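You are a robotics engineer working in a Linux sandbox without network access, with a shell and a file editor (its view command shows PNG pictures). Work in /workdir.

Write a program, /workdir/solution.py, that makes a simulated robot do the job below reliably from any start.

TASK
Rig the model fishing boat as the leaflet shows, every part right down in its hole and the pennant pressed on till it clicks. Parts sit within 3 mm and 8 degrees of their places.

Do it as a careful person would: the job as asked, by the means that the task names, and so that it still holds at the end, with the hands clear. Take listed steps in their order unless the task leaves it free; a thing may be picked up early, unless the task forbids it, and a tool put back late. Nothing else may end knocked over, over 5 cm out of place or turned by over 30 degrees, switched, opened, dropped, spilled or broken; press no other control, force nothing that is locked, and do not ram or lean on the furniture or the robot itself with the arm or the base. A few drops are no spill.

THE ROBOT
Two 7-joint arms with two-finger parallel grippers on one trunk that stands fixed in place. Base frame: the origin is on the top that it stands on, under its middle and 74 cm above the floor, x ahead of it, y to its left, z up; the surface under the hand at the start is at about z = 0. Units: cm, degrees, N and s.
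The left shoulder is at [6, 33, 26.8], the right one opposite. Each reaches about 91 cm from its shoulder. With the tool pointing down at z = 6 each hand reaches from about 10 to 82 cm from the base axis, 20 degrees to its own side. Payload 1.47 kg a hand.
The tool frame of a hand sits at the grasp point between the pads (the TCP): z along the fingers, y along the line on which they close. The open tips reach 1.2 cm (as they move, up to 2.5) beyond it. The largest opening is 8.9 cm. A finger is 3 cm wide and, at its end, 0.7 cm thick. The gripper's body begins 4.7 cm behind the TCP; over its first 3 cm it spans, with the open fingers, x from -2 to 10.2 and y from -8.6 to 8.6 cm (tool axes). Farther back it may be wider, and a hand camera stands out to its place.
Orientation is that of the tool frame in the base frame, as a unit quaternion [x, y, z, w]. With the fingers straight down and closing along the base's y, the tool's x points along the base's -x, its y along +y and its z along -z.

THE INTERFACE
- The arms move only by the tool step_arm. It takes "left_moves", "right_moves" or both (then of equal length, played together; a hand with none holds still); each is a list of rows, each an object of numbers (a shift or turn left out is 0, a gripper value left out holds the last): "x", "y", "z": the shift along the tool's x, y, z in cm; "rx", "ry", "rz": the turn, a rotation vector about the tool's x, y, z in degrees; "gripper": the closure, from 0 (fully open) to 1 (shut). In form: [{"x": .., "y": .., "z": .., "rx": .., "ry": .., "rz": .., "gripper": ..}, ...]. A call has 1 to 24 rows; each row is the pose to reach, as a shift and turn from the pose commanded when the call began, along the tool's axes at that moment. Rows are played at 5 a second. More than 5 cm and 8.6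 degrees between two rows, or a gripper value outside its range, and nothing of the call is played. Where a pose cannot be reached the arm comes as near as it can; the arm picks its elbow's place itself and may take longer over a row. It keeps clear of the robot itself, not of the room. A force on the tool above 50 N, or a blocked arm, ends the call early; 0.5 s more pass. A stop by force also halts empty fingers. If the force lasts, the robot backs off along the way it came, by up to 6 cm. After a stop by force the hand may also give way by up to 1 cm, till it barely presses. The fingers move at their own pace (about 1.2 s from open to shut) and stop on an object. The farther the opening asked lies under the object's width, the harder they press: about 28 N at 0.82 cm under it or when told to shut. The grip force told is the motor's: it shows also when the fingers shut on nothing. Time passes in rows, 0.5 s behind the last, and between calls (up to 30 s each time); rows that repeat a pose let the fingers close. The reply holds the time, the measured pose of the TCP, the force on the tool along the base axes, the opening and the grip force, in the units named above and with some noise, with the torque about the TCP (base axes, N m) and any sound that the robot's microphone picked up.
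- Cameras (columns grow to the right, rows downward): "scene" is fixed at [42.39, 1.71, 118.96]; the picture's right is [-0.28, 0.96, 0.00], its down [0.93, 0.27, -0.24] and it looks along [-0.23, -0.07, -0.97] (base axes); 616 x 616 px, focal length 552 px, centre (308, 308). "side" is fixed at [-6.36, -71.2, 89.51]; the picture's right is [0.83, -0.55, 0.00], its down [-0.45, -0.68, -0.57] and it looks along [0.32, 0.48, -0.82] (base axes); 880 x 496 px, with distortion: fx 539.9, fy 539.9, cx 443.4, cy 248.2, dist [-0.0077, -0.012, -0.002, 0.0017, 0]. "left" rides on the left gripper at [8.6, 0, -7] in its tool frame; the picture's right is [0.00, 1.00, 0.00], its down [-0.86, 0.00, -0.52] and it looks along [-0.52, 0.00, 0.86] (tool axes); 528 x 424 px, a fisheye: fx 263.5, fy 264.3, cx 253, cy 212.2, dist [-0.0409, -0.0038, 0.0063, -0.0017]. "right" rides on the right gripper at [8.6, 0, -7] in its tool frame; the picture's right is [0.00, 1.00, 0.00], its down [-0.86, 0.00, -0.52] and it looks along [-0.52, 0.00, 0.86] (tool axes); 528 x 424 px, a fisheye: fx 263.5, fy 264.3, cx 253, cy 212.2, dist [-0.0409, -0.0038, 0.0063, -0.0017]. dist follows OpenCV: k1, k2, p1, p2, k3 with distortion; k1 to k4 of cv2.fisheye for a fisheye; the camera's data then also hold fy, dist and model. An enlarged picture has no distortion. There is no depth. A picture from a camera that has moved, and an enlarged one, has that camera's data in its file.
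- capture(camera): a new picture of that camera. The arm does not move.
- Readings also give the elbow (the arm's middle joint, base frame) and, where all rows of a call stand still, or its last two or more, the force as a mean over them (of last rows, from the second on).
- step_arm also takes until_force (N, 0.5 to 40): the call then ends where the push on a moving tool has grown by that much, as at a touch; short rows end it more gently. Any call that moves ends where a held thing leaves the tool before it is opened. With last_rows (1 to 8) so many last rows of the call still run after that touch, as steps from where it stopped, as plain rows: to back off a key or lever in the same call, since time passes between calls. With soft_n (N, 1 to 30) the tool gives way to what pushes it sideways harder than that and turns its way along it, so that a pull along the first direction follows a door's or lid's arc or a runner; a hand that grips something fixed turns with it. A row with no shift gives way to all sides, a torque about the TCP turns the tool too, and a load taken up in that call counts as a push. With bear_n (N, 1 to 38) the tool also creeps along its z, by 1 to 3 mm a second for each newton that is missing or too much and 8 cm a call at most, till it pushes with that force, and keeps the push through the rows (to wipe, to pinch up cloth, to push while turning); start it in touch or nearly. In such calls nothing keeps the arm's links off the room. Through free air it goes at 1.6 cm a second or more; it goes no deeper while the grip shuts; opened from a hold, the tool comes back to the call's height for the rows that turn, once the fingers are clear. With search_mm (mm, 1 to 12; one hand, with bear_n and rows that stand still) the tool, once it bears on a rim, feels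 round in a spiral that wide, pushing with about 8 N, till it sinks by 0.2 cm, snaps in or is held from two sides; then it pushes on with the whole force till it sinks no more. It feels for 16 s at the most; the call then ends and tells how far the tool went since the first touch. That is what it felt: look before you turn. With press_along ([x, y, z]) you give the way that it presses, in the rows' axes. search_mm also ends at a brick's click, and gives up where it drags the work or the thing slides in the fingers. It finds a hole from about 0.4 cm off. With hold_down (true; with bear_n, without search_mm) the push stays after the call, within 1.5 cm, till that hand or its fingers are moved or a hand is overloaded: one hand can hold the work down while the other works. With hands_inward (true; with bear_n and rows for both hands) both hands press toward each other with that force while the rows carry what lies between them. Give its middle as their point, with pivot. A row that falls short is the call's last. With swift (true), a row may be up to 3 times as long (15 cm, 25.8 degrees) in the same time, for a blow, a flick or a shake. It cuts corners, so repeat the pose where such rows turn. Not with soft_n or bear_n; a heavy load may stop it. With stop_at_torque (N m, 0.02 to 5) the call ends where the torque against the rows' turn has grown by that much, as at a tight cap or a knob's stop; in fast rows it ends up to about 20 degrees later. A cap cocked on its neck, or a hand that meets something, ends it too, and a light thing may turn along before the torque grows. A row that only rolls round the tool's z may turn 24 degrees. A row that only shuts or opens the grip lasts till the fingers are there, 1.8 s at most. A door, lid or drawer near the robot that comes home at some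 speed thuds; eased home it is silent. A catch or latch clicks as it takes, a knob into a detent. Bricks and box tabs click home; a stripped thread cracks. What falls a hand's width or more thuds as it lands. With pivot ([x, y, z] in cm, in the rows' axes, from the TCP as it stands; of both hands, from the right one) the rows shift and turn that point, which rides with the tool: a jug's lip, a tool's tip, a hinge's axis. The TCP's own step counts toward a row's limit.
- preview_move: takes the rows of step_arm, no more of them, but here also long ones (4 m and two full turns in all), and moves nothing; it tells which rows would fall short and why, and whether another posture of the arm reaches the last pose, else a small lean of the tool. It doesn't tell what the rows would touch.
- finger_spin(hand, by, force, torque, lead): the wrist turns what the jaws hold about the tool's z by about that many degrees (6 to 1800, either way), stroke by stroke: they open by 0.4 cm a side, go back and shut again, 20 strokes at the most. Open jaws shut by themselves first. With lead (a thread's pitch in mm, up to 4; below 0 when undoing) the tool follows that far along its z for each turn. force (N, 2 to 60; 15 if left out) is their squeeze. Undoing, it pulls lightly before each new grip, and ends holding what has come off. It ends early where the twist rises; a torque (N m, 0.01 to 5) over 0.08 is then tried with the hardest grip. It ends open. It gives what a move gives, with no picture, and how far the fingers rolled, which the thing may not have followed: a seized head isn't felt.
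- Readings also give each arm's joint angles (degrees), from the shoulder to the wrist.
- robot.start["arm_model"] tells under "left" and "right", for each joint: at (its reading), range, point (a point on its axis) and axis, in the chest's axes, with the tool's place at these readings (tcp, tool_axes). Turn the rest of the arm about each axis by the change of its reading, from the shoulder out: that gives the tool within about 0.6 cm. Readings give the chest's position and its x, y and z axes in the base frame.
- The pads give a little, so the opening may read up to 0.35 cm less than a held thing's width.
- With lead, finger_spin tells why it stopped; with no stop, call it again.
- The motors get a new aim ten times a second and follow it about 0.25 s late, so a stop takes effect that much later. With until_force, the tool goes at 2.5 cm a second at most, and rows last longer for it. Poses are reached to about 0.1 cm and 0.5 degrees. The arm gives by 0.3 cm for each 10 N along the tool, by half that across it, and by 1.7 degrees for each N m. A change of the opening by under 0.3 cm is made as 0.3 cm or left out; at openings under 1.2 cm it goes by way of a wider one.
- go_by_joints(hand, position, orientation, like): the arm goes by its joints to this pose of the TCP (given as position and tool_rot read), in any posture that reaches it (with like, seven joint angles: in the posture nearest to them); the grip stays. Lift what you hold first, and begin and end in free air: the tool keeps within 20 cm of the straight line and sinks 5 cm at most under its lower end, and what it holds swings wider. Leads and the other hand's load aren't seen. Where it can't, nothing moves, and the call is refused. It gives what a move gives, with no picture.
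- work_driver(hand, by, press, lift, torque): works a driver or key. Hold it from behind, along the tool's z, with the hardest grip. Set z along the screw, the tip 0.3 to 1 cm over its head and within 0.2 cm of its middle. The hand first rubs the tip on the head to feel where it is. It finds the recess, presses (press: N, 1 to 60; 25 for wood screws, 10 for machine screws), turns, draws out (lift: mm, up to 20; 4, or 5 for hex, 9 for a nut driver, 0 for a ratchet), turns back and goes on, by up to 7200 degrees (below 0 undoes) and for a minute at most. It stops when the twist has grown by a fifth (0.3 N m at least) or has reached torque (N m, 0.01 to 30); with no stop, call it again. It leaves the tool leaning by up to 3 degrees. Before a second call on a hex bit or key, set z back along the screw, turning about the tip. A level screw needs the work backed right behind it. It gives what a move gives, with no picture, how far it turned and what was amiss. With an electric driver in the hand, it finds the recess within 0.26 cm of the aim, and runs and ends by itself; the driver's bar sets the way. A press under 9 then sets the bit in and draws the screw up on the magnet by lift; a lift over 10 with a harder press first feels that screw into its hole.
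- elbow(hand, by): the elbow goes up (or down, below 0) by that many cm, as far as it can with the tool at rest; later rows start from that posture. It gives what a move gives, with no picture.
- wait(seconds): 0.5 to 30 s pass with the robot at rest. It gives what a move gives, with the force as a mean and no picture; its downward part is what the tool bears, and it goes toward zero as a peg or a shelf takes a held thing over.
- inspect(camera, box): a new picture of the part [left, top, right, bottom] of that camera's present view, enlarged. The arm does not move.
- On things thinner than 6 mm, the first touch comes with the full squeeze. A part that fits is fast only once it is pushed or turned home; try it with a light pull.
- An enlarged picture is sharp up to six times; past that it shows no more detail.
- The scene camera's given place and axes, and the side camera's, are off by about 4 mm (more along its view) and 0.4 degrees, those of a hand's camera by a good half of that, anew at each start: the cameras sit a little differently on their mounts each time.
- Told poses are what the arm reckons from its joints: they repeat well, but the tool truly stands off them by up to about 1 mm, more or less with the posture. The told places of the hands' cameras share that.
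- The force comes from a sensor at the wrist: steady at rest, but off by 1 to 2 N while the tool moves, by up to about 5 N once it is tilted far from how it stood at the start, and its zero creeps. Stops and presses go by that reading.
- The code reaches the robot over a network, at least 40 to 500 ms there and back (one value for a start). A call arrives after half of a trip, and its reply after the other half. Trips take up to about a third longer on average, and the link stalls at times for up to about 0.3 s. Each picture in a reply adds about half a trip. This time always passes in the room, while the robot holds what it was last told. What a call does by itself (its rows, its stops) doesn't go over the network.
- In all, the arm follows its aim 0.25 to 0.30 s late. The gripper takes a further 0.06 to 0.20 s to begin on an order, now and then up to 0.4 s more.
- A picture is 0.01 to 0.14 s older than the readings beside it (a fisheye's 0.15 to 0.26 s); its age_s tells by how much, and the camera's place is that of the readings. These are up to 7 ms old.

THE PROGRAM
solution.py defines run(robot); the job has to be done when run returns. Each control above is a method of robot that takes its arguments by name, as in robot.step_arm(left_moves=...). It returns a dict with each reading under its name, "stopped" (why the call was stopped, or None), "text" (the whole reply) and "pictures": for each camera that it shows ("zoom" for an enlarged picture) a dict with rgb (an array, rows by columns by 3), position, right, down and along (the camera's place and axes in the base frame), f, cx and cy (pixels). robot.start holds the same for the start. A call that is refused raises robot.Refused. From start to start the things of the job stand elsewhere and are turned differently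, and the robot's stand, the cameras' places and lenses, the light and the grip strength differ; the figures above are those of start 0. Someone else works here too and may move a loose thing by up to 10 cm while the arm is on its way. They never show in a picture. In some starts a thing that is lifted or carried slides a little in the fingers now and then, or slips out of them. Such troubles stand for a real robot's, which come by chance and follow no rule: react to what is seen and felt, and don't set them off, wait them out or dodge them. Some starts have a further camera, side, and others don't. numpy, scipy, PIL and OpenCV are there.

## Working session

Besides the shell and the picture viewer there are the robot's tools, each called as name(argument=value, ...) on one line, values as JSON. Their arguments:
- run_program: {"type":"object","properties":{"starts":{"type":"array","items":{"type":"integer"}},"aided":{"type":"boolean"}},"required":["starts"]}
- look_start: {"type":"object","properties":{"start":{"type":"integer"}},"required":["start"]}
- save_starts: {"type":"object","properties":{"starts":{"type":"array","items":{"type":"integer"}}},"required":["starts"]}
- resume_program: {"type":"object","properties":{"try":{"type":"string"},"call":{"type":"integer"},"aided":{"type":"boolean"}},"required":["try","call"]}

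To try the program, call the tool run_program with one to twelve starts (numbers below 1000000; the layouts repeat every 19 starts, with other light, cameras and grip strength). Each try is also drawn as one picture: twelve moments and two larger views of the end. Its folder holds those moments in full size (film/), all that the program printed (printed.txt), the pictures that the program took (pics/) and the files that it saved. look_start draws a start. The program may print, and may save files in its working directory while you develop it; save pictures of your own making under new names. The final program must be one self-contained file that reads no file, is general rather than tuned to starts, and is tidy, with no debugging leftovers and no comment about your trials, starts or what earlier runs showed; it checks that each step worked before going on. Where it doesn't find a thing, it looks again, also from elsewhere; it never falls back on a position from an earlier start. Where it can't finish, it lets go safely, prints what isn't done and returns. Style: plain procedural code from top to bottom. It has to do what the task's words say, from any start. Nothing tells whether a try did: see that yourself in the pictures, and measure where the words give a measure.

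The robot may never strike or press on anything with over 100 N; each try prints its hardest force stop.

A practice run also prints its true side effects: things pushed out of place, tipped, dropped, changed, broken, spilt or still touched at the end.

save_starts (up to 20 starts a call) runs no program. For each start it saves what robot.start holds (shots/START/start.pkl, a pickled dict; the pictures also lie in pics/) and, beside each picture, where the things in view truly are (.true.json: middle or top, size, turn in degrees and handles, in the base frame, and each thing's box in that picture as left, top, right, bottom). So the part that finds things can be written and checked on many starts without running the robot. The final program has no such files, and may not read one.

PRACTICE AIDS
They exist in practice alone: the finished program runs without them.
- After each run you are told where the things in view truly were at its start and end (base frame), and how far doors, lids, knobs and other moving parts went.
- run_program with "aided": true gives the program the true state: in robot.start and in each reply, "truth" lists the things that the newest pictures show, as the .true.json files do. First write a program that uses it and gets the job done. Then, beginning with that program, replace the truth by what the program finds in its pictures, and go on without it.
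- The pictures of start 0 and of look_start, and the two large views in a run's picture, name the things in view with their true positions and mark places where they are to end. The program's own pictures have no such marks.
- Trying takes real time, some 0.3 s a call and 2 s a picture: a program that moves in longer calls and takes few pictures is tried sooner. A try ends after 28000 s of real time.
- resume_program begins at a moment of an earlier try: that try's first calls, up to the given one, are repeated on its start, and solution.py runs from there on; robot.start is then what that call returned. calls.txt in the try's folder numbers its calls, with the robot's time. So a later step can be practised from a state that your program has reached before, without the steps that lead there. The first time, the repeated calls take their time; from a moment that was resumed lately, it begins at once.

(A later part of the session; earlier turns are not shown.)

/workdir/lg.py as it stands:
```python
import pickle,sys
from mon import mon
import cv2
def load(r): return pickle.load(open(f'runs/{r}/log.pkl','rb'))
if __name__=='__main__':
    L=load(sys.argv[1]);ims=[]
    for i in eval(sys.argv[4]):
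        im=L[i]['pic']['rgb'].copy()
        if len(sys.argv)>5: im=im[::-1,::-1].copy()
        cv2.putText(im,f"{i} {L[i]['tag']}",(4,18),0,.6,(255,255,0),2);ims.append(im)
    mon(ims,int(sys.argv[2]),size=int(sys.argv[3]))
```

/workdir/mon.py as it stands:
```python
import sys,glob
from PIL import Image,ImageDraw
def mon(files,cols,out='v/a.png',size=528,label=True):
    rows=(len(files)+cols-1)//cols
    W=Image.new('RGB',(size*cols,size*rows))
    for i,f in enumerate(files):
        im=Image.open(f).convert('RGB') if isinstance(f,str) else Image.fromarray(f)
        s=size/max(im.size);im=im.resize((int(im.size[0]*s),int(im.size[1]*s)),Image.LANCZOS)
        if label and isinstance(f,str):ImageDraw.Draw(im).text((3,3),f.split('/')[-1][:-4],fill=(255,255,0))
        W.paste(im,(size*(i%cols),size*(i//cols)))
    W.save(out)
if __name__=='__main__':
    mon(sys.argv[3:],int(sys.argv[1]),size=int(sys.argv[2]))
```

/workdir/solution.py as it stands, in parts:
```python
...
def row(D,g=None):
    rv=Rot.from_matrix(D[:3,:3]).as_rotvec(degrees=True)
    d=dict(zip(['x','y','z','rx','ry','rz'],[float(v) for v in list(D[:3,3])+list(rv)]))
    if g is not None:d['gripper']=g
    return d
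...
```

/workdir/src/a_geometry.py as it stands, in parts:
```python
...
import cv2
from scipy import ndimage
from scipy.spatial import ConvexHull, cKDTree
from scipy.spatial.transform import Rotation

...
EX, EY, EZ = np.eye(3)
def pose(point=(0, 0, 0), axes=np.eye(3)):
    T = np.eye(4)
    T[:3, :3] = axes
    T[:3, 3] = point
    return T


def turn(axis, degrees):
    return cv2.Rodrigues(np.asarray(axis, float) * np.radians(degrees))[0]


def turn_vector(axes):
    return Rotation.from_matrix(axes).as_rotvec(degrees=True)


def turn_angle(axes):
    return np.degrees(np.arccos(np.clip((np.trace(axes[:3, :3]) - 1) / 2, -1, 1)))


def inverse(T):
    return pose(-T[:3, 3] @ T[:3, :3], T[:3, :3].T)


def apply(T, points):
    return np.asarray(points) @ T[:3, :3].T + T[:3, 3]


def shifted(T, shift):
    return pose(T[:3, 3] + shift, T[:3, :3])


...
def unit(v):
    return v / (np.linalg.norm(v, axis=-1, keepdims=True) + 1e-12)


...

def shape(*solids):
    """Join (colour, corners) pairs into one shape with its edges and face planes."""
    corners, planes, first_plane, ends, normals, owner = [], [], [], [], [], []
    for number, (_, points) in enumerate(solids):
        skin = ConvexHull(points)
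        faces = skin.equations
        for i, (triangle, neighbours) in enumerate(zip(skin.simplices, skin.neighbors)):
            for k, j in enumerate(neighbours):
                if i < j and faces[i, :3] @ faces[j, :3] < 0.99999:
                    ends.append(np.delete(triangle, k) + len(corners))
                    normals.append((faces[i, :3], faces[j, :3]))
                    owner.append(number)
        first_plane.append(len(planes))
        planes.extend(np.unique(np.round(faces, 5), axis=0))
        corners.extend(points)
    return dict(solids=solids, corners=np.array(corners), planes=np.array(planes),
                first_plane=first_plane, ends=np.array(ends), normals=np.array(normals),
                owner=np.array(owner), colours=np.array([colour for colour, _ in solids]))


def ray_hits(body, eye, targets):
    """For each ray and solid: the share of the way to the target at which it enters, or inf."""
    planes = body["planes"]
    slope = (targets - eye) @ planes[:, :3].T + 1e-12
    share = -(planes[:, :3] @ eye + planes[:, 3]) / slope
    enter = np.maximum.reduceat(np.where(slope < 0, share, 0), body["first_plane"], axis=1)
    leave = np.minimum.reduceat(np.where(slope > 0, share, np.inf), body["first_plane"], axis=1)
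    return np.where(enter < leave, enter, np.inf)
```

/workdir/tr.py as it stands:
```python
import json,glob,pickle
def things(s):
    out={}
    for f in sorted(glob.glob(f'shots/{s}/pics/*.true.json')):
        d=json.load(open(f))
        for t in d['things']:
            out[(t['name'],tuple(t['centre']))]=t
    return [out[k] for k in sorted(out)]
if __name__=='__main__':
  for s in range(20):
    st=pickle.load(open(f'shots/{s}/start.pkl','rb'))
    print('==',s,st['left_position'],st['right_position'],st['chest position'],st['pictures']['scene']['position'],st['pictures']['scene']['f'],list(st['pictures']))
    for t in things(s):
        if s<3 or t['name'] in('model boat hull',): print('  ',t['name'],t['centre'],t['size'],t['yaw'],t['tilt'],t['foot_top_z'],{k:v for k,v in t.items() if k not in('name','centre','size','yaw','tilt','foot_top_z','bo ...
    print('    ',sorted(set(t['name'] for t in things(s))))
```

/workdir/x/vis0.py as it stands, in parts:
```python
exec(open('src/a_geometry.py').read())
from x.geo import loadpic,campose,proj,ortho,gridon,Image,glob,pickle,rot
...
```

View /workdir/v/a.png

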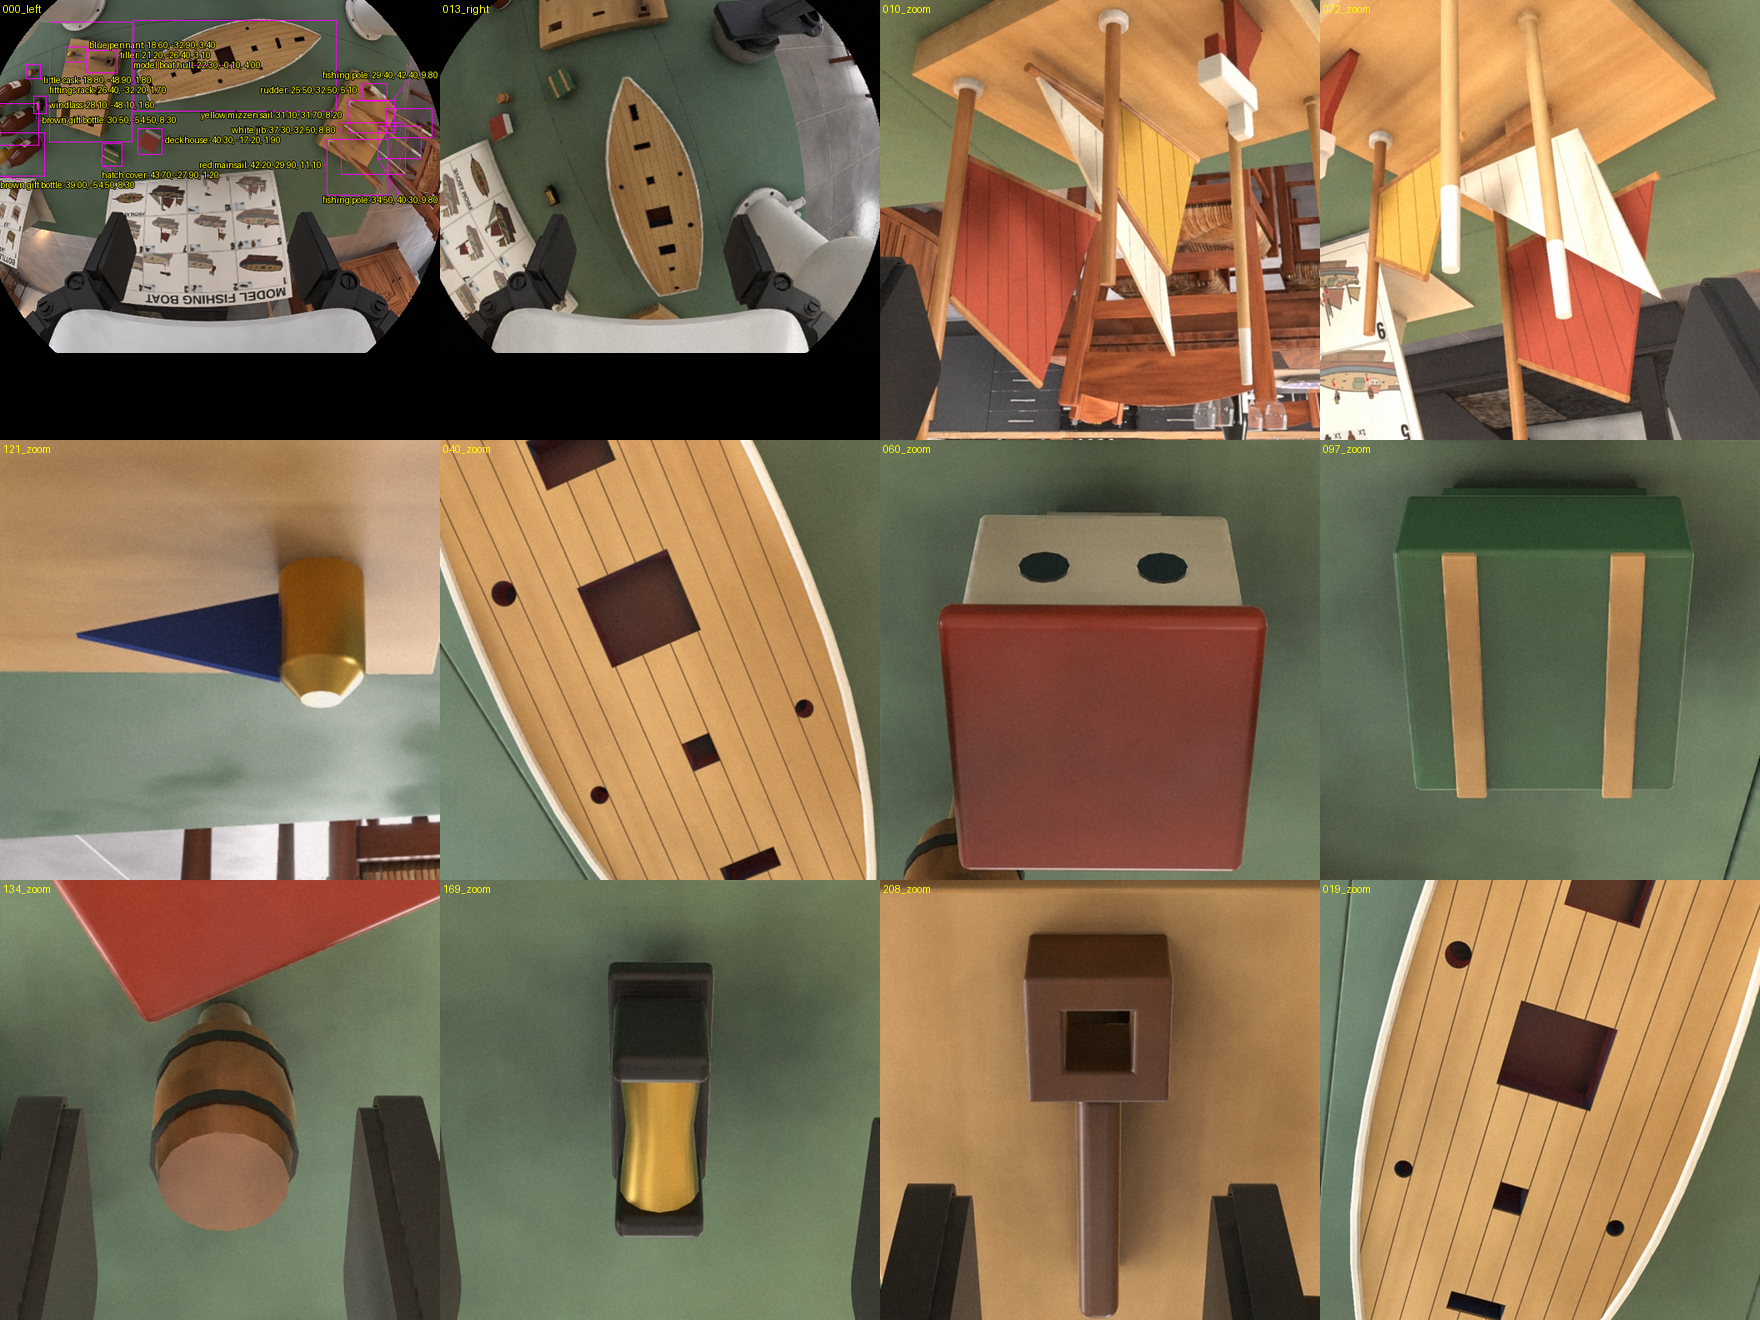

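```bash
cd /workdir && python3 - <<'E'
s=open('src/a_geometry.py').read()
s=s.replace("from scipy import ndimage\n","from scipy import ndimage\nfrom scipy.sparse.csgraph import dijkstra\n")
i=s.index('def shape(');j=s.index('def ray_hits')
s=s[:i]+'''def thin(points, spacing):
    """One of the points from each cell of a grid."""
    cells = np.round(points / spacing) @ (1, 1e3, 1e6)
    return points[np.unique(cells, return_index=True)[1]]


def shape(*solids):
    """Join (colour, corners) pairs into one shape with its edges, faces and surface dots."""
    corners, planes, first_plane, ends, normals, owner, facets = [], [], [], [], [], [], []
    for number, (_, points) in enumerate(solids):
        skin = ConvexHull(points)
        faces = skin.equations
        for i, (triangle, neighbours) in enumerate(zip(skin.simplices, skin.neighbors)):
            facets.append((points[triangle], faces[i, :3], number))
            for k, j in enumerate(neighbours):
                if i < j and faces[i, :3] @ faces[j, :3] < 0.99999:
                    ends.append(np.delete(triangle, k) + len(corners))
                    normals.append((faces[i, :3], faces[j, :3]))
                    owner.append(number)
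        first_plane.append(len(planes))
        planes.extend(np.unique(np.round(faces, 5), axis=0))
        corners.extend(points)
    corners, planes = np.array(corners), np.array(planes)
    triangles, facing, source = map(np.array, zip(*facets))
    sides = triangles[:, 1:] - triangles[:, :1]
    areas = np.linalg.norm(np.cross(sides[:, 0], sides[:, 1]), axis=1) / 2
    chance = np.random.default_rng(0)
    count = int(np.clip(areas.sum() * 40, 2000, 15000))
    drawn = chance.choice(len(areas), count, p=areas / areas.sum())
    dots = np.einsum("nk,nkj->nj", chance.dirichlet((1, 1, 1), count), triangles[drawn])
    beyond = (dots + facing[drawn] * 0.002) @ planes[:, :3].T + planes[:, 3]
    outside = np.maximum.reduceat(beyond, first_plane, axis=1).min(1) > 0
    dots, drawn = dots[outside], drawn[outside]
    middle = (corners.min(0) + corners.max(0)) / 2
    return dict(solids=solids, corners=corners, planes=planes, first_plane=first_plane,
                ends=np.array(ends), normals=np.array(normals), owner=np.array(owner),
                colours=np.array([colour for colour, _ in solids]),
                dots=dots, dot_normals=facing[drawn], dot_owner=source[drawn],
                area=areas.sum() * outside.mean(), middle=middle,
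                radius=np.linalg.norm(corners - middle, axis=1).max(),
                crust=thin(np.vstack([corners, dots]), 0.25 if areas.sum() < 400 else 0.5))


'''+s[j:]
open('src/a_geometry.py','w').write(s)
E
cat > src/c_arms.py <<'E'
# ---------------------------------------------------------------- the arms and the room they need

HANDS = ("left", "right")
OTHER = {"left": "right", "right": "left"}
MIRROR = {"left": np.array([1.0, -1, 1]), "right": np.ones(3)}
WIDEST = 8.87
CAMERA = pose((8.6, 0, -7), turn(EY, -31.15) @ turn(EZ, 90))

# The right arm stretched upright, from its shoulder; the left one is its mirror image.
JOINTS = np.array([(0, 0, 0), (0, 0, 0), (0, 0, 0), (5.25, 0, 29.3),
                   (-2.5, 0, 63.55), (-2.5, 0, 63.55), (-10.1, 0, 88.23)])
LOWEST = np.array([-163, -104, -163, 40, -163, -83, -160])
HIGHEST = np.array([163, 106, 163, 174, 163, 166, 160])
PARKED = np.array([-150.0, -8, 80, 84, 0, 90, 0])
# Balls that cover the links: link, x, y, z, radius.
LINK_BALLS = np.array([
    (1, 0, 7, 0, 5.8), (1, 0, 8, 6, 5), (1, 0, 7, 11, 5.5), (1, 0, 1, 11, 5.5), (1, 0, 0, 17, 4.8),
    (2, 1, 0, 23, 4.8), (2, 5.25, 3, 29.3, 5.3), (2, 5.25, -2, 29.3, 5),
    (3, 5.25, -7, 29.3, 5.3), (3, 1, -8, 33, 4.5), (3, -2.5, -6.5, 37, 5), (3, -2.5, 0, 38, 5),
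    (3, -2.5, 0, 43, 4.6), (4, -2.5, 0, 48, 4.6), (4, -2.5, -4, 53, 4), (4, -2.5, -6, 58, 3.8),
    (4, -2.5, -4.5, 63.5, 4.6), (5, -2.5, 1.5, 63.5, 4.8), (5, -9.5, 0, 59.5, 4.3),
    (5, -10.1, 0, 65, 4.3)])
UPPER_ARM, FOREARM, WRIST, HAND = slice(0, 5), slice(5, 15), slice(15, None), slice(21, None)
FOOT_BALLS = np.array([(0, 0, -25, 6.3), (0, 0, -19, 5), (0, 0, -13, 5), (0, 0, -7, 5), (0, 0, 0, 5.7)])
POST_BALLS = np.array([(0, 0, 3, 5.5), (0, 0, 9, 5.5), (4, 0, 10, 3), (-7, 0, 10, 5), (-9.5, 1, 79, 8)]
                      + [(0.5 - 0.207 * z, 0, z, 3) for z in range(14, 76, 3)])

now = {}       # the robot, its newest reply, and what is known about each hand
places = {}    # the pose of each thing that has been found and is not in a hand


def tip_reach(width):
    """How far the finger tips stand beyond the TCP at that opening."""
    return np.sqrt(5.5 ** 2 - (width / 2 - 0.89) ** 2) - 2.9


def both_sides(balls):
    return np.vstack([balls, np.multiply(balls, (1, -1, 1, 1))])


def rough_hand(width):
    """A few large balls that cover the gripper, in the tool frame."""
    y, z = width / 2, tip_reach(width)
    body = [(0, 0, -18, 4.8), (0, 0, -12.5, 4.5), (9.2, 0, -8.4, 2.2), (6, 0, -10.8, 2.4)]
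    side = [(0, y + 0.4, z - 1.4, 1.9), (0, y + 0.9, z - 4, 2), (0, 3.2 + 0.35 * width, z - 7, 2.5),
            (0, 2.2, -7.6, 3.3)]
    return np.vstack([body, both_sides(side)])


def fine_hand(width):
    """Many small balls that follow the fingers closely and the rest of the gripper with room to spare."""
    y, z = width / 2, tip_reach(width)
    side = [(x, y + 0.33, z - 0.33 - 0.7 * i, 0.33) for x in np.linspace(-1.27, 1.27, 5) for i in range(6)]
    side += [(x, y + 0.8, z - 1.35 - 0.9 * i, 0.58) for x in (-0.3, 0.3) for i in range(4)]
    for x in (-0.9, 0.9):
        side += [(x, y + 1.2, z - 4.7, 1.15), (x, y + 2.7, z - 6.1, 1.6)]
        side += [(x, across, -6.1, 1.7) for across in (0.7, 2.2, 3.7)]
    side += [(0, 3.8 + 0.35 * width, z - 7.2, 2.3), (0, 2.2, -9, 3.6)]
    body = [(0, 0, -18, 5.4), (0, 0, -15, 5), (0, 0, -12, 4.9),
            (9.3, 0, -8.3, 2.5), (7.3, 0, -10, 2.4), (5.2, 0, -11.3, 2.4)]
    return np.vstack([body, both_sides(side)])


def carried(balls, T):
    return np.column_stack([apply(T, balls[:, :3]), balls[:, 3]])


def hinge(degrees, joint):
    """Rotation matrices for angles of a joint; the even joints turn about z, the odd ones about y."""
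    c, s = np.cos(np.radians(degrees)), np.sin(np.radians(degrees))
    i, j, k = (2, 0, 1) if joint % 2 else (0, 1, 2)
    axes = np.zeros((len(c), 3, 3))
    axes[:, i, i], axes[:, j, j], axes[:, j, i], axes[:, i, j], axes[:, k, k] = c, c, s, -s, 1
    return axes


def link_frames(hand, postures):
    """Axes (mirrored for the left arm) and joint points of all links in each posture."""
    postures = np.atleast_2d(postures)
    axes, points = np.empty((len(postures), 7, 3, 3)), np.empty((len(postures), 7, 3))
    frame, point = np.diag(MIRROR[hand]), now[hand]["shoulder"]
    for joint in range(7):
        point = point + frame @ (JOINTS[joint] - JOINTS[max(joint - 1, 0)])
        frame = frame @ hinge(postures[:, joint], joint)
        axes[:, joint], points[:, joint] = frame, point
    return axes, points


def tool_at(hand, posture):
    axes, points = link_frames(hand, posture)
    return pose(points[0, 6], axes[0, 6] * MIRROR[hand] * (-1, -1, 1))


def postures_for(hand, T):
    """A spread of the postures within the joints' range that put the tool at T."""
    roll = np.tile(np.arange(-160.0, 161, 5), 2)
    flange = MIRROR[hand][:, None] * T[:3, :3] * MIRROR[hand] * (-1, -1, 1)
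    last = flange @ hinge(-roll, 6)
    wrist = MIRROR[hand] * (T[:3, 3] - now[hand]["shoulder"]) - last @ (JOINTS[6] - JOINTS[5])
    upper, fore = JOINTS[3], JOINTS[4] - JOINTS[3]
    bend = ((wrist ** 2).sum(1) - upper @ upper - fore @ fore) / (2 * np.sqrt((upper @ upper) * (fore @ fore)))
    elbow = np.degrees(np.arccos(bend.clip(-1, 1)) + np.arccos(unit(upper) @ unit(fore)))
    before = -fore - upper @ hinge(elbow, 3)
    after = -np.einsum("nji,nj->ni", last, wrist)
    sine = -after[:, 1] / before[:, 0]
    swing = np.arcsin(sine.clip(-1, 1))
    swing[len(roll) // 2:] = np.pi - swing[len(roll) // 2:]
    nod = np.arctan2(before[:, 0] * np.cos(swing), before[:, 2]) - np.arctan2(after[:, 0], after[:, 2])
    outer = np.column_stack([elbow, np.degrees(swing), np.degrees(nod), roll])
    ball = last @ (hinge(outer[:, 0], 3) @ hinge(outer[:, 1], 4) @ hinge(outer[:, 2], 5)).transpose(0, 2, 1)
    inner = np.degrees([np.arctan2(ball[:, 1, 2], ball[:, 0, 2]), np.arccos(ball[:, 2, 2].clip(-1, 1)),
                        np.arctan2(ball[:, 2, 1], -ball[:, 2, 0])]).T
    found = np.hstack([inner, outer])[(abs(bend) < 1) & (abs(sine) < 1)]
    found = np.vstack([found, found * (1, -1, 1, 1, 1, 1, 1) + (180, 0, 180, 0, 0, 0, 0)])
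    found = (found + 180) % 360 - 180
    return found[in_range(found)]


def in_range(postures):
    return ((postures >= LOWEST) & (postures <= HIGHEST)).all(-1)


def strain(postures):
    """How awkward postures are: twisted, or near the end of a joint's range."""
    share = (2 * postures - LOWEST - HIGHEST) / (HIGHEST - LOWEST)
    return 0.6 * (share ** 10).sum(-1) + share ** 2 @ (0.5, 0.1, 0.9, 0, 0.9, 0.1, 0.1)


def follow(hand, posture, poses):
    """The postures through which the arm follows the poses with the least motion, or None."""
    way = []
    for T in poses:
        for _ in range(8):
            axes, points = (value[0] for value in link_frames(hand, posture))
            tool = axes[6] * MIRROR[hand] * (-1, -1, 1)
            error = np.r_[(T[:3, 3] - points[6]) / 30, cv2.Rodrigues(T[:3, :3] @ tool.T)[0].ravel()]
            if error @ error < 1e-5:
                break
            spins = np.array([axes[j, :, 1] if j % 2 else axes[j, :, 2] for j in range(7)]) * MIRROR[hand][1]
            rates = np.vstack([np.cross(spins, points[6] - points).T / 30, spins.T])
            posture = posture + np.degrees(rates.T @ np.linalg.solve(rates @ rates.T + 1e-4 * np.eye(6), error))
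        if error @ error >= 1e-5 or not in_range(posture):
            return None
        way.append(posture)
    return np.array(way)


def arm_balls(hand, postures, tool_balls):
    """Centres (posture, ball, xyz) and radii of the balls of the links and of the tool."""
    axes, points = link_frames(hand, postures)
    link = np.r_[LINK_BALLS[:, 0].astype(int), np.full(len(tool_balls), 6)]
    local = np.vstack([LINK_BALLS[:, 1:4] - JOINTS[link[:len(LINK_BALLS)]],
                       tool_balls[:, :3] * MIRROR[hand] * (-1, -1, 1)])
    centres = np.einsum("nbij,bj->nbi", axes[:, link], local) + points[:, link]
    return centres, np.r_[LINK_BALLS[:, 4], tool_balls[:, 3]]


def ball_gaps(centres, radii, other_centres, other_radii):
    """For each posture, the least gap between two sets of balls."""
    squares = ((centres ** 2).sum(-1)[..., None] + (other_centres ** 2).sum(-1)[..., None, :]
               - 2 * centres @ np.swapaxes(other_centres, -1, -2))
    return (np.sqrt(abs(squares)) - radii[:, None] - other_radii).min((-1, -2))


def robot_gaps(hand, centres, radii, other_arm):
    """For each posture, the least gap to the post, to the other arm and within the arm itself."""
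    feet = {side: FOOT_BALLS + np.r_[now[side]["shoulder"], 0] for side in HANDS}
    fixed = np.vstack([POST_BALLS, feet[OTHER[hand]], other_arm])
    return np.min([ball_gaps(centres, radii, fixed[:, :3], fixed[:, 3]),
                   ball_gaps(centres[:, WRIST], radii[WRIST], feet[hand][:, :3], feet[hand][:, 3]),
                   ball_gaps(centres[:, WRIST], radii[WRIST], centres[:, UPPER_ARM], radii[UPPER_ARM]),
                   ball_gaps(centres[:, HAND], radii[HAND], centres[:, FOREARM], radii[FOREARM])], axis=0)


def room_gaps(room, centres, radii, enough=5.0):
    """For each set of balls, the least gap (up to enough) to the things and the table."""
    gaps = centres[..., 2] - radii - room["floor"]
    for group in (radii < 1, radii >= 1):
        if group.any():
            far = room["tree"].query(centres[..., group, :], distance_upper_bound=radii[group].max() + enough)[0]
            gaps[..., group] = np.minimum(gaps[..., group], far - radii[group])
    return np.minimum(gaps.min(-1), enough)


def free_gaps(hand, postures, tool_balls, room, other_arm, enough=5.0):
    """For each posture, the least gap of the whole arm to anything."""
    centres, radii = arm_balls(hand, postures, tool_balls)
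    moving = slice(FOREARM.start, None)
    return np.minimum(room_gaps(room, centres[:, moving], radii[moving], enough),
                      robot_gaps(hand, centres, radii, other_arm))


def find_way(hand, first, last, tool_balls, room, other_arm):
    """Postures from first to last between which the joints may turn evenly, or None."""
    chance = np.random.default_rng(len(now["refusals"]))
    ends = free_gaps(hand, [first, last], tool_balls, room, other_arm) - 0.3
    for count, margin in ((0, 3), (150, 3), (400, 2), (800, 1.2)):
        share, raised = chance.random((2, count, 1))
        nodes = first + (last - first) * (1.4 * share - 0.2).clip(0, 1)
        nodes[:, [1, 3]] += ((-25, 75) - nodes[:, [1, 3]]) * raised ** 2
        nodes += chance.normal(size=(count, 7)) * chance.random((count, 1)) * (10 + count / 15)
        nodes = np.vstack([first, last, nodes[in_range(nodes)]])
        keep = free_gaps(hand, nodes, tool_balls, room, other_arm) > margin + 1
        keep[:2] = True
        nodes = nodes[keep][:200]
        lengths = np.linalg.norm((nodes[:, None] - nodes) * (1, 1.5, 1, 1.2, 0.6, 0.6, 0.25), axis=2) + 10
        for _ in range(1 + count):
            before = dijkstra(lengths, indices=1, return_predecessors=True)[1]
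            if before[0] < 0:
                break
            route = [0]
            while route[-1] != 1:
                route.append(before[route[-1]])
            for a, b in zip(route, route[1:]):
                steps = np.linspace(nodes[a], nodes[b], int(abs(nodes[a] - nodes[b]).max() / 2) + 2)
                eased = [gap + 0.1 * abs(steps - end).max(1) for gap, end in zip(ends, (first, last))]
                needed = np.minimum(np.min(eased, axis=0), margin)
                if (free_gaps(hand, steps, tool_balls, room, other_arm, margin) < needed).any():
                    lengths[a, b] = lengths[b, a] = 0
                    break
            else:
                return nodes[route]
    return None


E
python3 - <<'E'
import pickle,numpy as np,time
exec(open('src/a_geometry.py').read()+open('src/c_arms.py').read())
np.set_printoptions(precision=3,suppress=True,linewidth=200)
for s in range(20):
    st=pickle.load(open(f'shots/{s}/start.pkl','rb'));o=[]
    for h in HANDS:
        now[h]=dict(shoulder=np.add(st['chest position'],st['arm_model'][h]['point'][0]))
        q=np.array(st['arm_model'][h]['at']);T=tool_at(h,q)
        p=st['pictures'][h];C=pose(p['position'],np.array([p['right'],p['down'],p['along']]).T)
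        D=inverse(T)@C@inverse(CAMERA)
        t=time.time();P=postures_for(h,T);t=time.time()-t
        e=max(abs(tool_at(h,x)-T).max() for x in P)
        w=follow(h,q,[shifted(T,(1,1,i)) for i in range(1,5)])
        o+=[st[h+'_position'],abs(D[:3,3]).max().round(2),turn_vector(D[:3,:3]).round(2),len(P),round(e,4),abs(P-q).max(1).min().round(0),w is not None]
    print(s,*o)
print(t)
E
```

```text
0 [31.81, -4.02, 38.82] 0.08 [-0.03  0.02 -0.03] 31 0.0 17.0 True [37.53, -37.51, 37.22] 0.07 [-0.02  0.01 -0.02] 61 0.0 4.0 True
1 [6.92, 73.03, 29.42] 0.06 [0.04 0.12 0.04] 50 0.0 8.0 True [39.07, 2.66, 37.13] 0.06 [0.04 0.12 0.04] 31 0.0 53.0 True
2 [38.88, -5.15, 32.6] 0.08 [-0.07 -0.   -0.07] 32 0.0 6.0 True [36.51, -38.77, 31.09] 0.04 [-0.08  0.   -0.06] 62 0.0 3.0 True
3 [44.84, 11.76, 27.9] 0.09 [ 0.08 -0.05  0.09] 36 0.0 13.0 True [40.39, -22.62, 27.76] 0.09 [ 0.08 -0.05  0.08] 59 0.0 3.0 True
4 [39.06, 2.94, 29.56] 0.1 [ 0.02 -0.02  0.11] 31 0.0 13.0 True [45.75, -44.53, 34.29] 0.07 [-0.    0.02  0.11] 38 0.0 6.0 True
5 [44.64, 11.99, 28.88] 0.07 [ 0.05 -0.02  0.05] 31 0.0 9.0 True [34.99, -17.6, 32.62] 0.08 [0.04 0.   0.07] 55 0.0 4.0 True
6 [6.85, 73.04, 28.93] 0.08 [ 0.05  0.02 -0.04] 50 0.0 7.0 True [31.6, 5.17, 37.48] 0.08 [ 0.06  0.03 -0.04] 33 0.0 22.0 True
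7 [40.3, 22.76, 33.08] 0.08 [-0.1  -0.05 -0.  ] 49 0.0 3.0 True [44.35, -13.19, 28.32] 0.05 [-0.12 -0.04 -0.03] 38 0.0 4.0 True
8 [38.55, 25.66, 36.34] 0.09 [-0.04 -0.    0.02] 55 0.0 2.0 True [46.28, -0.89, 35.56] 0.07 [-0.02 -0.01 -0.01] 28 0.0 2.0 True
9 [37.71, 10.58, 30.24] 0.09 [-0.05  0.02  0.1 ] 42 0.0 4.0 True [41.16, -21.17, 32.35] 0.07 [-0.02  0.04  0.1 ] 48 0.0 2.0 True
10 [35.82, 37.27, 34.56] 0.09 [ 0.07  0.03 -0.05] 66 0.0 1.0 True [38.91, 4.62, 33.69] 0.09 [ 0.06  0.04 -0.05] 32 0.0 17.0 True
11 [37.92, 9.73, 31.95] 0.09 [ 0.1   0.02 -0.03] 36 0.0 8.0 True [41.31, -27.23, 34.76] 0.08 [ 0.1   0.03 -0.01] 52 0.0 1.0 True
12 [36.31, 14.66, 33.95] 0.07 [-0.02 -0.04 -0.03] 46 0.0 4.0 True [37.87, -9.86, 31.55] 0.05 [-0.02 -0.05 -0.02] 38 0.0 7.0 True
13 [6.88, 73.04, 36.64] 0.07 [-0.05  0.15 -0.08] 44 0.0 8.0 True [46.17, 1.22, 33.48] 0.04 [-0.04  0.16 -0.08] 30 0.0 16.0 True
14 [37.64, 10.75, 34.7] 0.09 [0.03 0.06 0.08] 37 0.0 4.0 True [34.47, -18.55, 36.7] 0.07 [0.03 0.06 0.07] 54 0.0 5.0 True
15 [46.56, 43.84, 31.27] 0.08 [0.04 0.05 0.11] 36 0.0 20.0 False [46.3, 0.2, 32.72] 0.1 [0.05 0.04 0.1 ] 29 0.0 6.0 True
16 [37.81, 10.23, 37.11] 0.11 [ 0.1   0.06 -0.01] 38 0.0 6.0 True [33.41, -20.45, 36.21] 0.08 [0.1  0.03 0.  ] 57 0.0 4.0 True
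17 [42.57, 18.11, 29.85] 0.08 [-0.02 -0.02 -0.03] 45 0.0 3.0 True [38.1, -9.05, 30.67] 0.05 [-0.02 -0.04 -0.02] 37 0.0 3.0 True
18 [42.99, 17.06, 28.54] 0.09 [ 0.08  0.07 -0.07] 47 0.0 8.0 True [35.47, -16.54, 32.66] 0.06 [ 0.07  0.09 -0.06] 53 0.0 3.0 True
19 [39.06, -2.47, 37.45] 0.08 [0.03 0.06 0.11] 31 0.0 54.0 True [35.33, -48.52, 38.24] 0.07 [-0.    0.05  0.08] 50 0.0 2.0 True
0.0005328655242919922
```

```bash
cd /workdir && cat > src/d_motion.py <<'E'
# ---------------------------------------------------------------- moving


class Trouble(Exception):
    """A step did not work."""


def note_readings(reply):
    for hand in HANDS:
        axes = Rotation.from_quat(reply[hand + "_tool_rot"]).as_matrix()
        now[hand].update(tool=pose(reply[hand + "_position"], axes),
                         posture=np.array(reply[hand + "_joint angles"]),
                         width=float(np.clip(reply[hand + "_grip_width"], 0, WIDEST)),
                         force=np.array(reply[hand + "_wrist_force"]))
    return reply


def begin(robot):
    places.clear()
    now.clear()
    now.update(robot=robot, refusals=[])
    for hand in HANDS:
        shoulder = np.add(robot.start["chest position"], robot.start["arm_model"][hand]["point"][0])
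        now[hand] = dict(shoulder=shoulder, camera=CAMERA, holds=None, hold=None)
    note_readings(robot.start)


def step(hand, rows, **options):
    return note_readings(now["robot"].step_arm(**{hand + "_moves": rows}, **options))


def move(hand, goal, stride=2.5, **options):
    """Move the tool straight to the goal, by at most a stride in each row."""
    way = inverse(now[hand]["tool"]) @ goal
    count = int(np.clip(np.ceil(max(np.linalg.norm(way[:3, 3]) / stride, turn_angle(way) / 6)), 1, 24))
    change = np.r_[way[:3, 3], turn_vector(way[:3, :3])]
    keys = ("x", "y", "z", "rx", "ry", "rz")
    return step(hand, [dict(zip(keys, (change * (i + 1) / count).tolist())) for i in range(count)], **options)


def set_opening(hand, width):
    return step(hand, [{"gripper": float(np.clip(1 - width / WIDEST, 0, 1))}] * 2)


def room_without(*names, floor=0.0):
    """What the arms must keep off: the table and all things but those named."""
    crusts = [apply(T, SHAPES[kind(name)]["crust"]) for name, T in places.items() if name not in names]
    return dict(tree=cKDTree(np.vstack(crusts + [POST_BALLS[:1, :3]]), balanced_tree=False), floor=floor)


def load_balls(name, hold):
    """Balls that cover a part at that pose in the hand."""
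    centres = thin(SHAPES[kind(name)]["crust"], 1.6)
    return np.column_stack([apply(hold, centres), np.full(len(centres), 0.8)])


def tool_balls(hand):
    arm = now[hand]
    balls = rough_hand(arm["width"])
    return np.vstack([balls, load_balls(arm["holds"], arm["hold"])]) if arm["holds"] else balls


def standing_arm(hand, posture=None):
    """The balls of an arm that stands still, where it is or in the posture given."""
    centres, radii = arm_balls(hand, now[hand]["posture"] if posture is None else posture, tool_balls(hand))
    return np.column_stack([centres[0], radii])


def swing(hand, first, last):
    """Turn the joints evenly, in pieces that keep the tool near a straight line."""
    middle = (first + last) / 2
    a, b, c = (tool_at(hand, posture) for posture in (first, middle, last))
    if np.linalg.norm(b[:3, 3] - (a[:3, 3] + c[:3, 3]) / 2) > 12 or b[2, 3] < min(a[2, 3], c[2, 3]) - 2.5:
        swing(hand, first, middle)
        swing(hand, middle, last)
        return
    reply = note_readings(now["robot"].go_by_joints(
        hand=hand, position=c[:3, 3].tolist(), orientation=Rotation.from_matrix(c[:3, :3]).as_quat().tolist(),
        like=last.tolist()))
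    if reply["stopped"]:
        raise Trouble(f"the {hand} arm was stopped: {reply['stopped']}")


def travel(hand, posture, room):
    """Take the arm to that posture by a free way."""
    for _ in range(4):
        if abs(now[hand]["posture"] - posture).max() < 0.5:
            return
        way = find_way(hand, now[hand]["posture"], posture, tool_balls(hand), room, standing_arm(OTHER[hand]))
        if way is None:
            break
        try:
            for first, last in zip(way, way[1:]):
                swing(hand, first, last)
            return
        except now["robot"].Refused as refusal:
            now["refusals"].append(refusal)
    raise Trouble(f"the {hand} arm finds no way")


E
cat > x/collect.py <<'E'
import pickle,time
LOG=[]
def kind(n): return n
def snap(hand,target,zoom,tag):
    lens=now['robot'].start['pictures'][hand]
    q=apply(inverse(now[hand]['tool']@CAMERA),target)
    u,v=cv2.fisheye.distortPoints((q[:2]/q[2]).reshape(1,1,2),np.array([[lens['f'],0,lens['cx']],[0,lens['fy'],lens['cy']],[0,0,1]]),np.array(lens['dist'])).ravel()
    w=264/zoom
    b=[int(max(0,u-w)),int(max(0,v-w*.8)),int(min(528,u+w)),int(min(424,v+w*.8))]
    p=now['robot'].inspect(camera=hand,box=b)['pictures']['zoom']
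    LOG.append(dict(tag=tag,hand=hand,pic=p,width=now[hand]['width'],box=b,q={h:now[h]['posture'] for h in HANDS}))
def best(hand,T,room):
    P=postures_for(hand,T);g=free_gaps(hand,P,tool_balls(hand),room,standing_arm(OTHER[hand]))
    return P[np.argmin(strain(P)+np.maximum(0,4-g))]
def go(hand,q,room):
    t=time.time();c=len(now['refusals']);travel(hand,q,room);print(hand,np.round(q),np.round(now[hand]['posture']-q,1),now['refusals'][c:],round(time.time()-t,1))
def run(robot):
    begin(robot)
    hull=[t['centre'] for t in robot.start['truth'] if True]
    lay=max(LAY,key=lambda l:sum(any(np.allclose(c,t[1],atol=.3) for t in l) for c in hull))
    for h in HANDS:
        T=now[h]['tool'];move(h,shifted(T,(0,0,max(0,40-T[2,3]))),4)
    room=room_without(floor=27)
    for h,ys in(('right',(-45,-15)),('left',(75,45,15))):
        go(OTHER[h],PARKED,room)
        for y in ys:
            az=np.degrees(np.arctan2(y-now[h]['shoulder'][1],26))
            R=turn(EZ,az)@turn(EY,-16)@np.diag([1.,-1,-1]);eye=np.array([32,y,55.])
            go(h,best(h,pose(eye-R@CAMERA[:3,3],R),room),room)
            snap(h,(32,y,0),2,'survey');snap(h,(32,y,0),1.35,'wide')
            for n,c in lay:
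                if abs(c[1]-y)<=15 or (y==-45 and c[1]<-45) or (y==75 and c[1]>75):
                    if n in('deckhouse','hatch cover','little cask','windlass','tiller','blue pennant'): snap(h,c,6,n)
            if abs(y)==15:
                snap(h,apply(now[h]['tool'],(0,0,-.5)),1.7,'cal')
                set_opening(h,2.0)
                snap(h,apply(now[h]['tool'],(0,0,.5)),4,'cal')
                set_opening(h,8.87)
    pickle.dump(LOG,open('log.pkl','wb'));print('\n'*3000)
E
python3 - <<'E'
from tr import things
L=[[(t['name'],t['centre']) for t in things(s)] for s in range(19)]
print([len(l) for l in L]); print(L[0]==[(t['name'],t['centre']) for t in things(19)])
for s in range(19): print(s,[n for n in('deckhouse','hatch cover','little cask','windlass','tiller','blue pennant') if n not in dict(L[s])],end=';')
open('solution.py','w').write(''.join(open(f).read() for f in('src/a_geometry.py','src/c_arms.py','src/d_motion.py','x/collect.py'))+'LAY='+repr(L))
E
```

```text
[16, 16, 16, 16, 16, 16, 16, 16, 16, 16, 16, 16, 16, 16, 16, 16, 16, 16, 16]
False
0 [];1 [];2 [];3 [];4 [];5 [];6 [];7 [];8 [];9 [];10 [];11 [];12 [];13 [];14 [];15 [];16 [];17 [];18 [];
```

run_program(starts=[19,20], aided=true)

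```text
start 19: the program ran to its end; ended at 36 s after 35 calls; force stops 0; side effects: none; picture: runs/008_start19/film.png
truly, at the start (base frame, cm): model boat hull middle [22.3, -0.1, 4.0], turned 110.0 degrees; red mainsail middle [42.2, 29.9, 11.1], turned -112.0 degrees; white jib middle [37.3, 32.5, 8.8], turned -112.0 degrees; yellow mizzen sail middle [31.1, 31.7, 8.2], turned -112.0 degrees; fishing pole middle [29.4, 42.4, 9.8], turned -112.0 degrees; fishing pole middle [34.5, 40.3, 9.8], turned -112.0 degrees; deckhouse middle [40.3, -17.2, 1.9], turned -31.0 degrees; hatch cover middle [43.7, -27.9, 1.2], turned -31.0 degrees; windlass middle [28.1, -48.1, 1.6], turned 83.0 degrees; little cask middle [18.8, -48.9, 1.8], turned 31.0 degrees; rudder middle [25.5, 32.5, 5.1], turned -112.0 degrees; tiller middle [21.2, -26.4, 3.1], turned -112.0 degrees; blue pennant middle [18.6, -32.9, 3.4], turned -112.0 degrees; brown gift bottle middle [39.0, -54.5, 8.3], turned -76.0 degrees; brown gift bottle middle [30.5, -54.5, 8.3], turned -88.0 degrees; brown gift bottle middle [22.0, -54.5, 8.3], turned -100.0 degrees
truly, at the end (base frame, cm): model boat hull middle [22.3, -0.1, 4.0], turned 110.0 degrees; red mainsail middle [42.2, 29.9, 11.1], turned -112.0 degrees; white jib middle [37.3, 32.5, 8.8], turned -112.0 degrees; yellow mizzen sail middle [31.1, 31.7, 8.2], turned -112.0 degrees; fishing pole middle [29.4, 42.4, 9.8], turned -112.0 degrees; fishing pole middle [34.5, 40.3, 9.8], turned -112.0 degrees; deckhouse middle [40.3, -17.2, 1.9], turned -31.0 degrees; hatch cover middle [43.7, -27.9, 1.2], turned -31.0 degrees; windlass middle [28.1, -48.1, 1.6], turned 83.0 degrees; little cask middle [18.8, -48.9, 1.8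], turned 31.0 degrees; rudder middle [25.5, 32.5, 5.1], turned -112.0 degrees; tiller middle [21.2, -26.4, 3.1], turned -112.0 degrees; blue pennant middle [18.6, -32.9, 3.4], turned -112.0 degrees; bottle carrier middle [26.0, -82.0, 11.2], turned -90.0 degrees; yellow gift bottle middle [22.0, -63.3, 8.3], turned -100.0 degrees; yellow gift bottle middle [30.5, -63.3, 8.3], turned -88.0 degrees

start 20: the program ran to its end; ended at 31 s after 34 calls; force stops 0; side effects: none; picture: runs/008_start20/film.png
truly, at the start (base frame, cm): model boat hull middle [29.8, 26.9, 4.0], turned 16.0 degrees; red mainsail middle [30.8, 52.1, 11.1], turned -126.0 degrees; white jib middle [26.7, 55.9, 8.8], turned -126.0 degrees; yellow mizzen sail middle [20.4, 56.6, 8.2], turned -126.0 degrees; fishing pole middle [21.4, 67.4, 9.8], turned -126.0 degrees; fishing pole middle [25.9, 64.1, 9.8], turned -126.0 degrees; deckhouse middle [43.7, 9.5, 1.7], turned 140.0 degrees; hatch cover middle [39.9, 12.3, 1.2], turned 12.0 degrees; windlass middle [45.5, -12.2, 1.6], turned 41.0 degrees; little cask middle [18.1, -15.6, 1.8], turned -63.0 degrees; rudder middle [15.2, 58.8, 5.1], turned -126.0 degrees; tiller middle [30.5, 2.3, 3.1], turned -88.0 degrees; blue pennant middle [30.7, -4.7, 3.4], turned -88.0 degrees; fittings rack middle [37.6, -1.0, 1.7], turned -88.0 degrees; leaflet middle [63.6, 22.2, 13.3], turned -91.0 degrees; sail rack middle [24.4, 57.8, 1.2], turned -126.0 degrees
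truly, at the end (base frame, cm): model boat hull middle [29.8, 26.9, 4.0], turned 16.0 degrees; red mainsail middle [30.8, 52.1, 11.1], turned -126.0 degrees; white jib middle [26.7, 55.9, 8.8], turned -126.0 degrees; yellow mizzen sail middle [20.4, 56.6, 8.2], turned -126.0 degrees; fishing pole middle [21.4, 67.4, 9.8], turned -126.0 degrees; fishing pole middle [25.9, 64.1, 9.8], turned -126.0 degrees; deckhouse middle [43.7, 9.5, 1.7], turned 140.0 degrees; hatch cover middle [39.9, 12.3, 1.2], turned 12.0 degrees; windlass middle [45.5, -12.2, 1.6], turned 41.0 degrees; little cask middle [18.1, -15.6, 1.8], turned -63.0 degrees; rudder middle [15.2, 58.8, 5.1], turned -126.0 degrees; tiller middle [30.5, 2.3, 3.1], turned -88.0 degrees; blue pennant middle [30.7, -4.7, 3.4], turned -88.0 degrees; short divider middle [35.4, -82.5, 3.6], turned -90.0 degrees; short divider middle [40.0, -82.5, 3.6], turned -90.0 degrees; bottle carrier middle [26.0, -57.0, 11.2], turned -90.0 degrees
```

```bash
cd /workdir && cat runs/008_start19/printed.txt runs/008_start20/printed.txt | grep . ; python3 - <<'E'
from lg import load
for l in load('008_start20'): p=l['pic'];print(l['tag'],l['box'],p['f'],p['cx'],p['cy'],p['rgb'].shape)
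E
python3 lg.py 008_start20 5 380 "range(20)"
```

```text
left [-150.   -8.   80.   84.    0.   90.    0.] [ 5.7  3.3 -2.7  0.  -3.6  0.1  2.6] [] 3.3
right [ -9. -55.  -5. 124.  -8.  96.  10.] [ 0.4 -0.1 -0.2  0.1 -0.1  0.   0.1] [] 2.1
right [ 18. -51.   7. 122.   8.  93. -10.] [ 0.   0.2  0.1 -0.2 -0.   0.1  0.2] [] 1.0
right [-150.   -8.   80.   84.    0.   90.    0.] [ 3.8  3.8 -0.4 -0.4 -4.   0.4  3. ] [] 3.8
left [-39. -19. -15. 102.  -6.  80.   5.] [ 0.6 -0.  -0.5  0.2 -0.3 -0.1  0.3] [] 2.1
left [ -9. -55.  -5. 124.  -8.  96.  10.] [-0.5 -0.4  0.3  0.4  0.1 -0.5 -0.2] [] 1.0
left [ 18. -51.   7. 122.   8.  93. -10.] [-0.2 -0.2  0.2  0.1  0.2 -0.1  0.1] [] 1.0
left [-150.   -8.   80.   84.    0.   90.    0.] [ 5.2  3.  -2.4 -0.1 -3.2  0.1  2.2] [] 1.5
right [ -9. -55.  -5. 124.  -8.  96.  10.] [-0.6 -0.   0.2  0.2  0.2 -0.1 -0.2] [] 2.1
right [ 18. -51.   7. 122.   8.  93. -10.] [-0.1 -0.   0.1 -0.1  0.1  0.   0.1] [] 1.1
right [-150.   -8.   80.   84.    0.   90.    0.] [ 4.5  3.1 -1.8 -0.1 -3.2  0.3  2.2] [] 3.3
left [-39. -19. -15. 102.  -6.  80.   5.] [ 0.9  0.1 -0.6 -0.1 -0.4  0.2  0.3] [] 1.8
left [ -9. -55.  -5. 124.  -8.  96.  10.] [-0.5 -0.   0.4  0.1 -0.  -0.1  0. ] [] 1.0
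left [ 18. -51.   7. 122.   8.  93. -10.] [ 0.   0.1  0.2 -0.1 -0.   0.1 -0.1] [] 1.0
survey [120, 36, 384, 248] 378.4 266.4 411.3 (528, 528, 3)
wide [57, 0, 448, 298] 123.1 263.8 263.8 (528, 528, 3)
survey [121, 37, 385, 248] 379.6 263.8 409.9 (528, 528, 3)
wide [57, 0, 448, 299] 123.1 263.8 263.8 (528, 528, 3)
blue pennant [162, 85, 250, 155] 1358.4 543.2 792.2 (528, 528, 3)
little cask [173, 165, 261, 235] 1510.7 481.1 337.8 (528, 528, 3)
windlass [235, 47, 323, 118] 1301.5 105.2 1005.2 (528, 528, 3)
cal [97, 187, 408, 424] 261.3 265.1 98.7 (528, 528, 3)
cal [187, 240, 319, 346] 922.7 263.8 -51.6 (528, 528, 3)
survey [121, 36, 385, 247] 378.2 263.8 411.6 (528, 528, 3)
wide [57, 0, 449, 298] 123.1 263.8 263.8 (528, 528, 3)
survey [121, 37, 385, 248] 379.6 263.8 409.9 (528, 528, 3)
wide [58, 0, 449, 299] 123.1 263.8 263.8 (528, 528, 3)
survey [121, 36, 385, 247] 378.2 263.8 411.6 (528, 528, 3)
wide [57, 0, 448, 298] 123.1 263.8 263.8 (528, 528, 3)
deckhouse [198, 45, 286, 116] 1311.4 331.8 1017.9 (528, 528, 3)
hatch cover [197, 68, 285, 138] 1376.7 337.6 896.5 (528, 528, 3)
tiller [266, 78, 354, 148] 1303.1 -66.0 819.0 (528, 528, 3)
cal [97, 187, 408, 424] 261.3 265.1 98.7 (528, 528, 3)
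cal [187, 240, 319, 346] 922.7 263.8 -51.6 (528, 528, 3)
```

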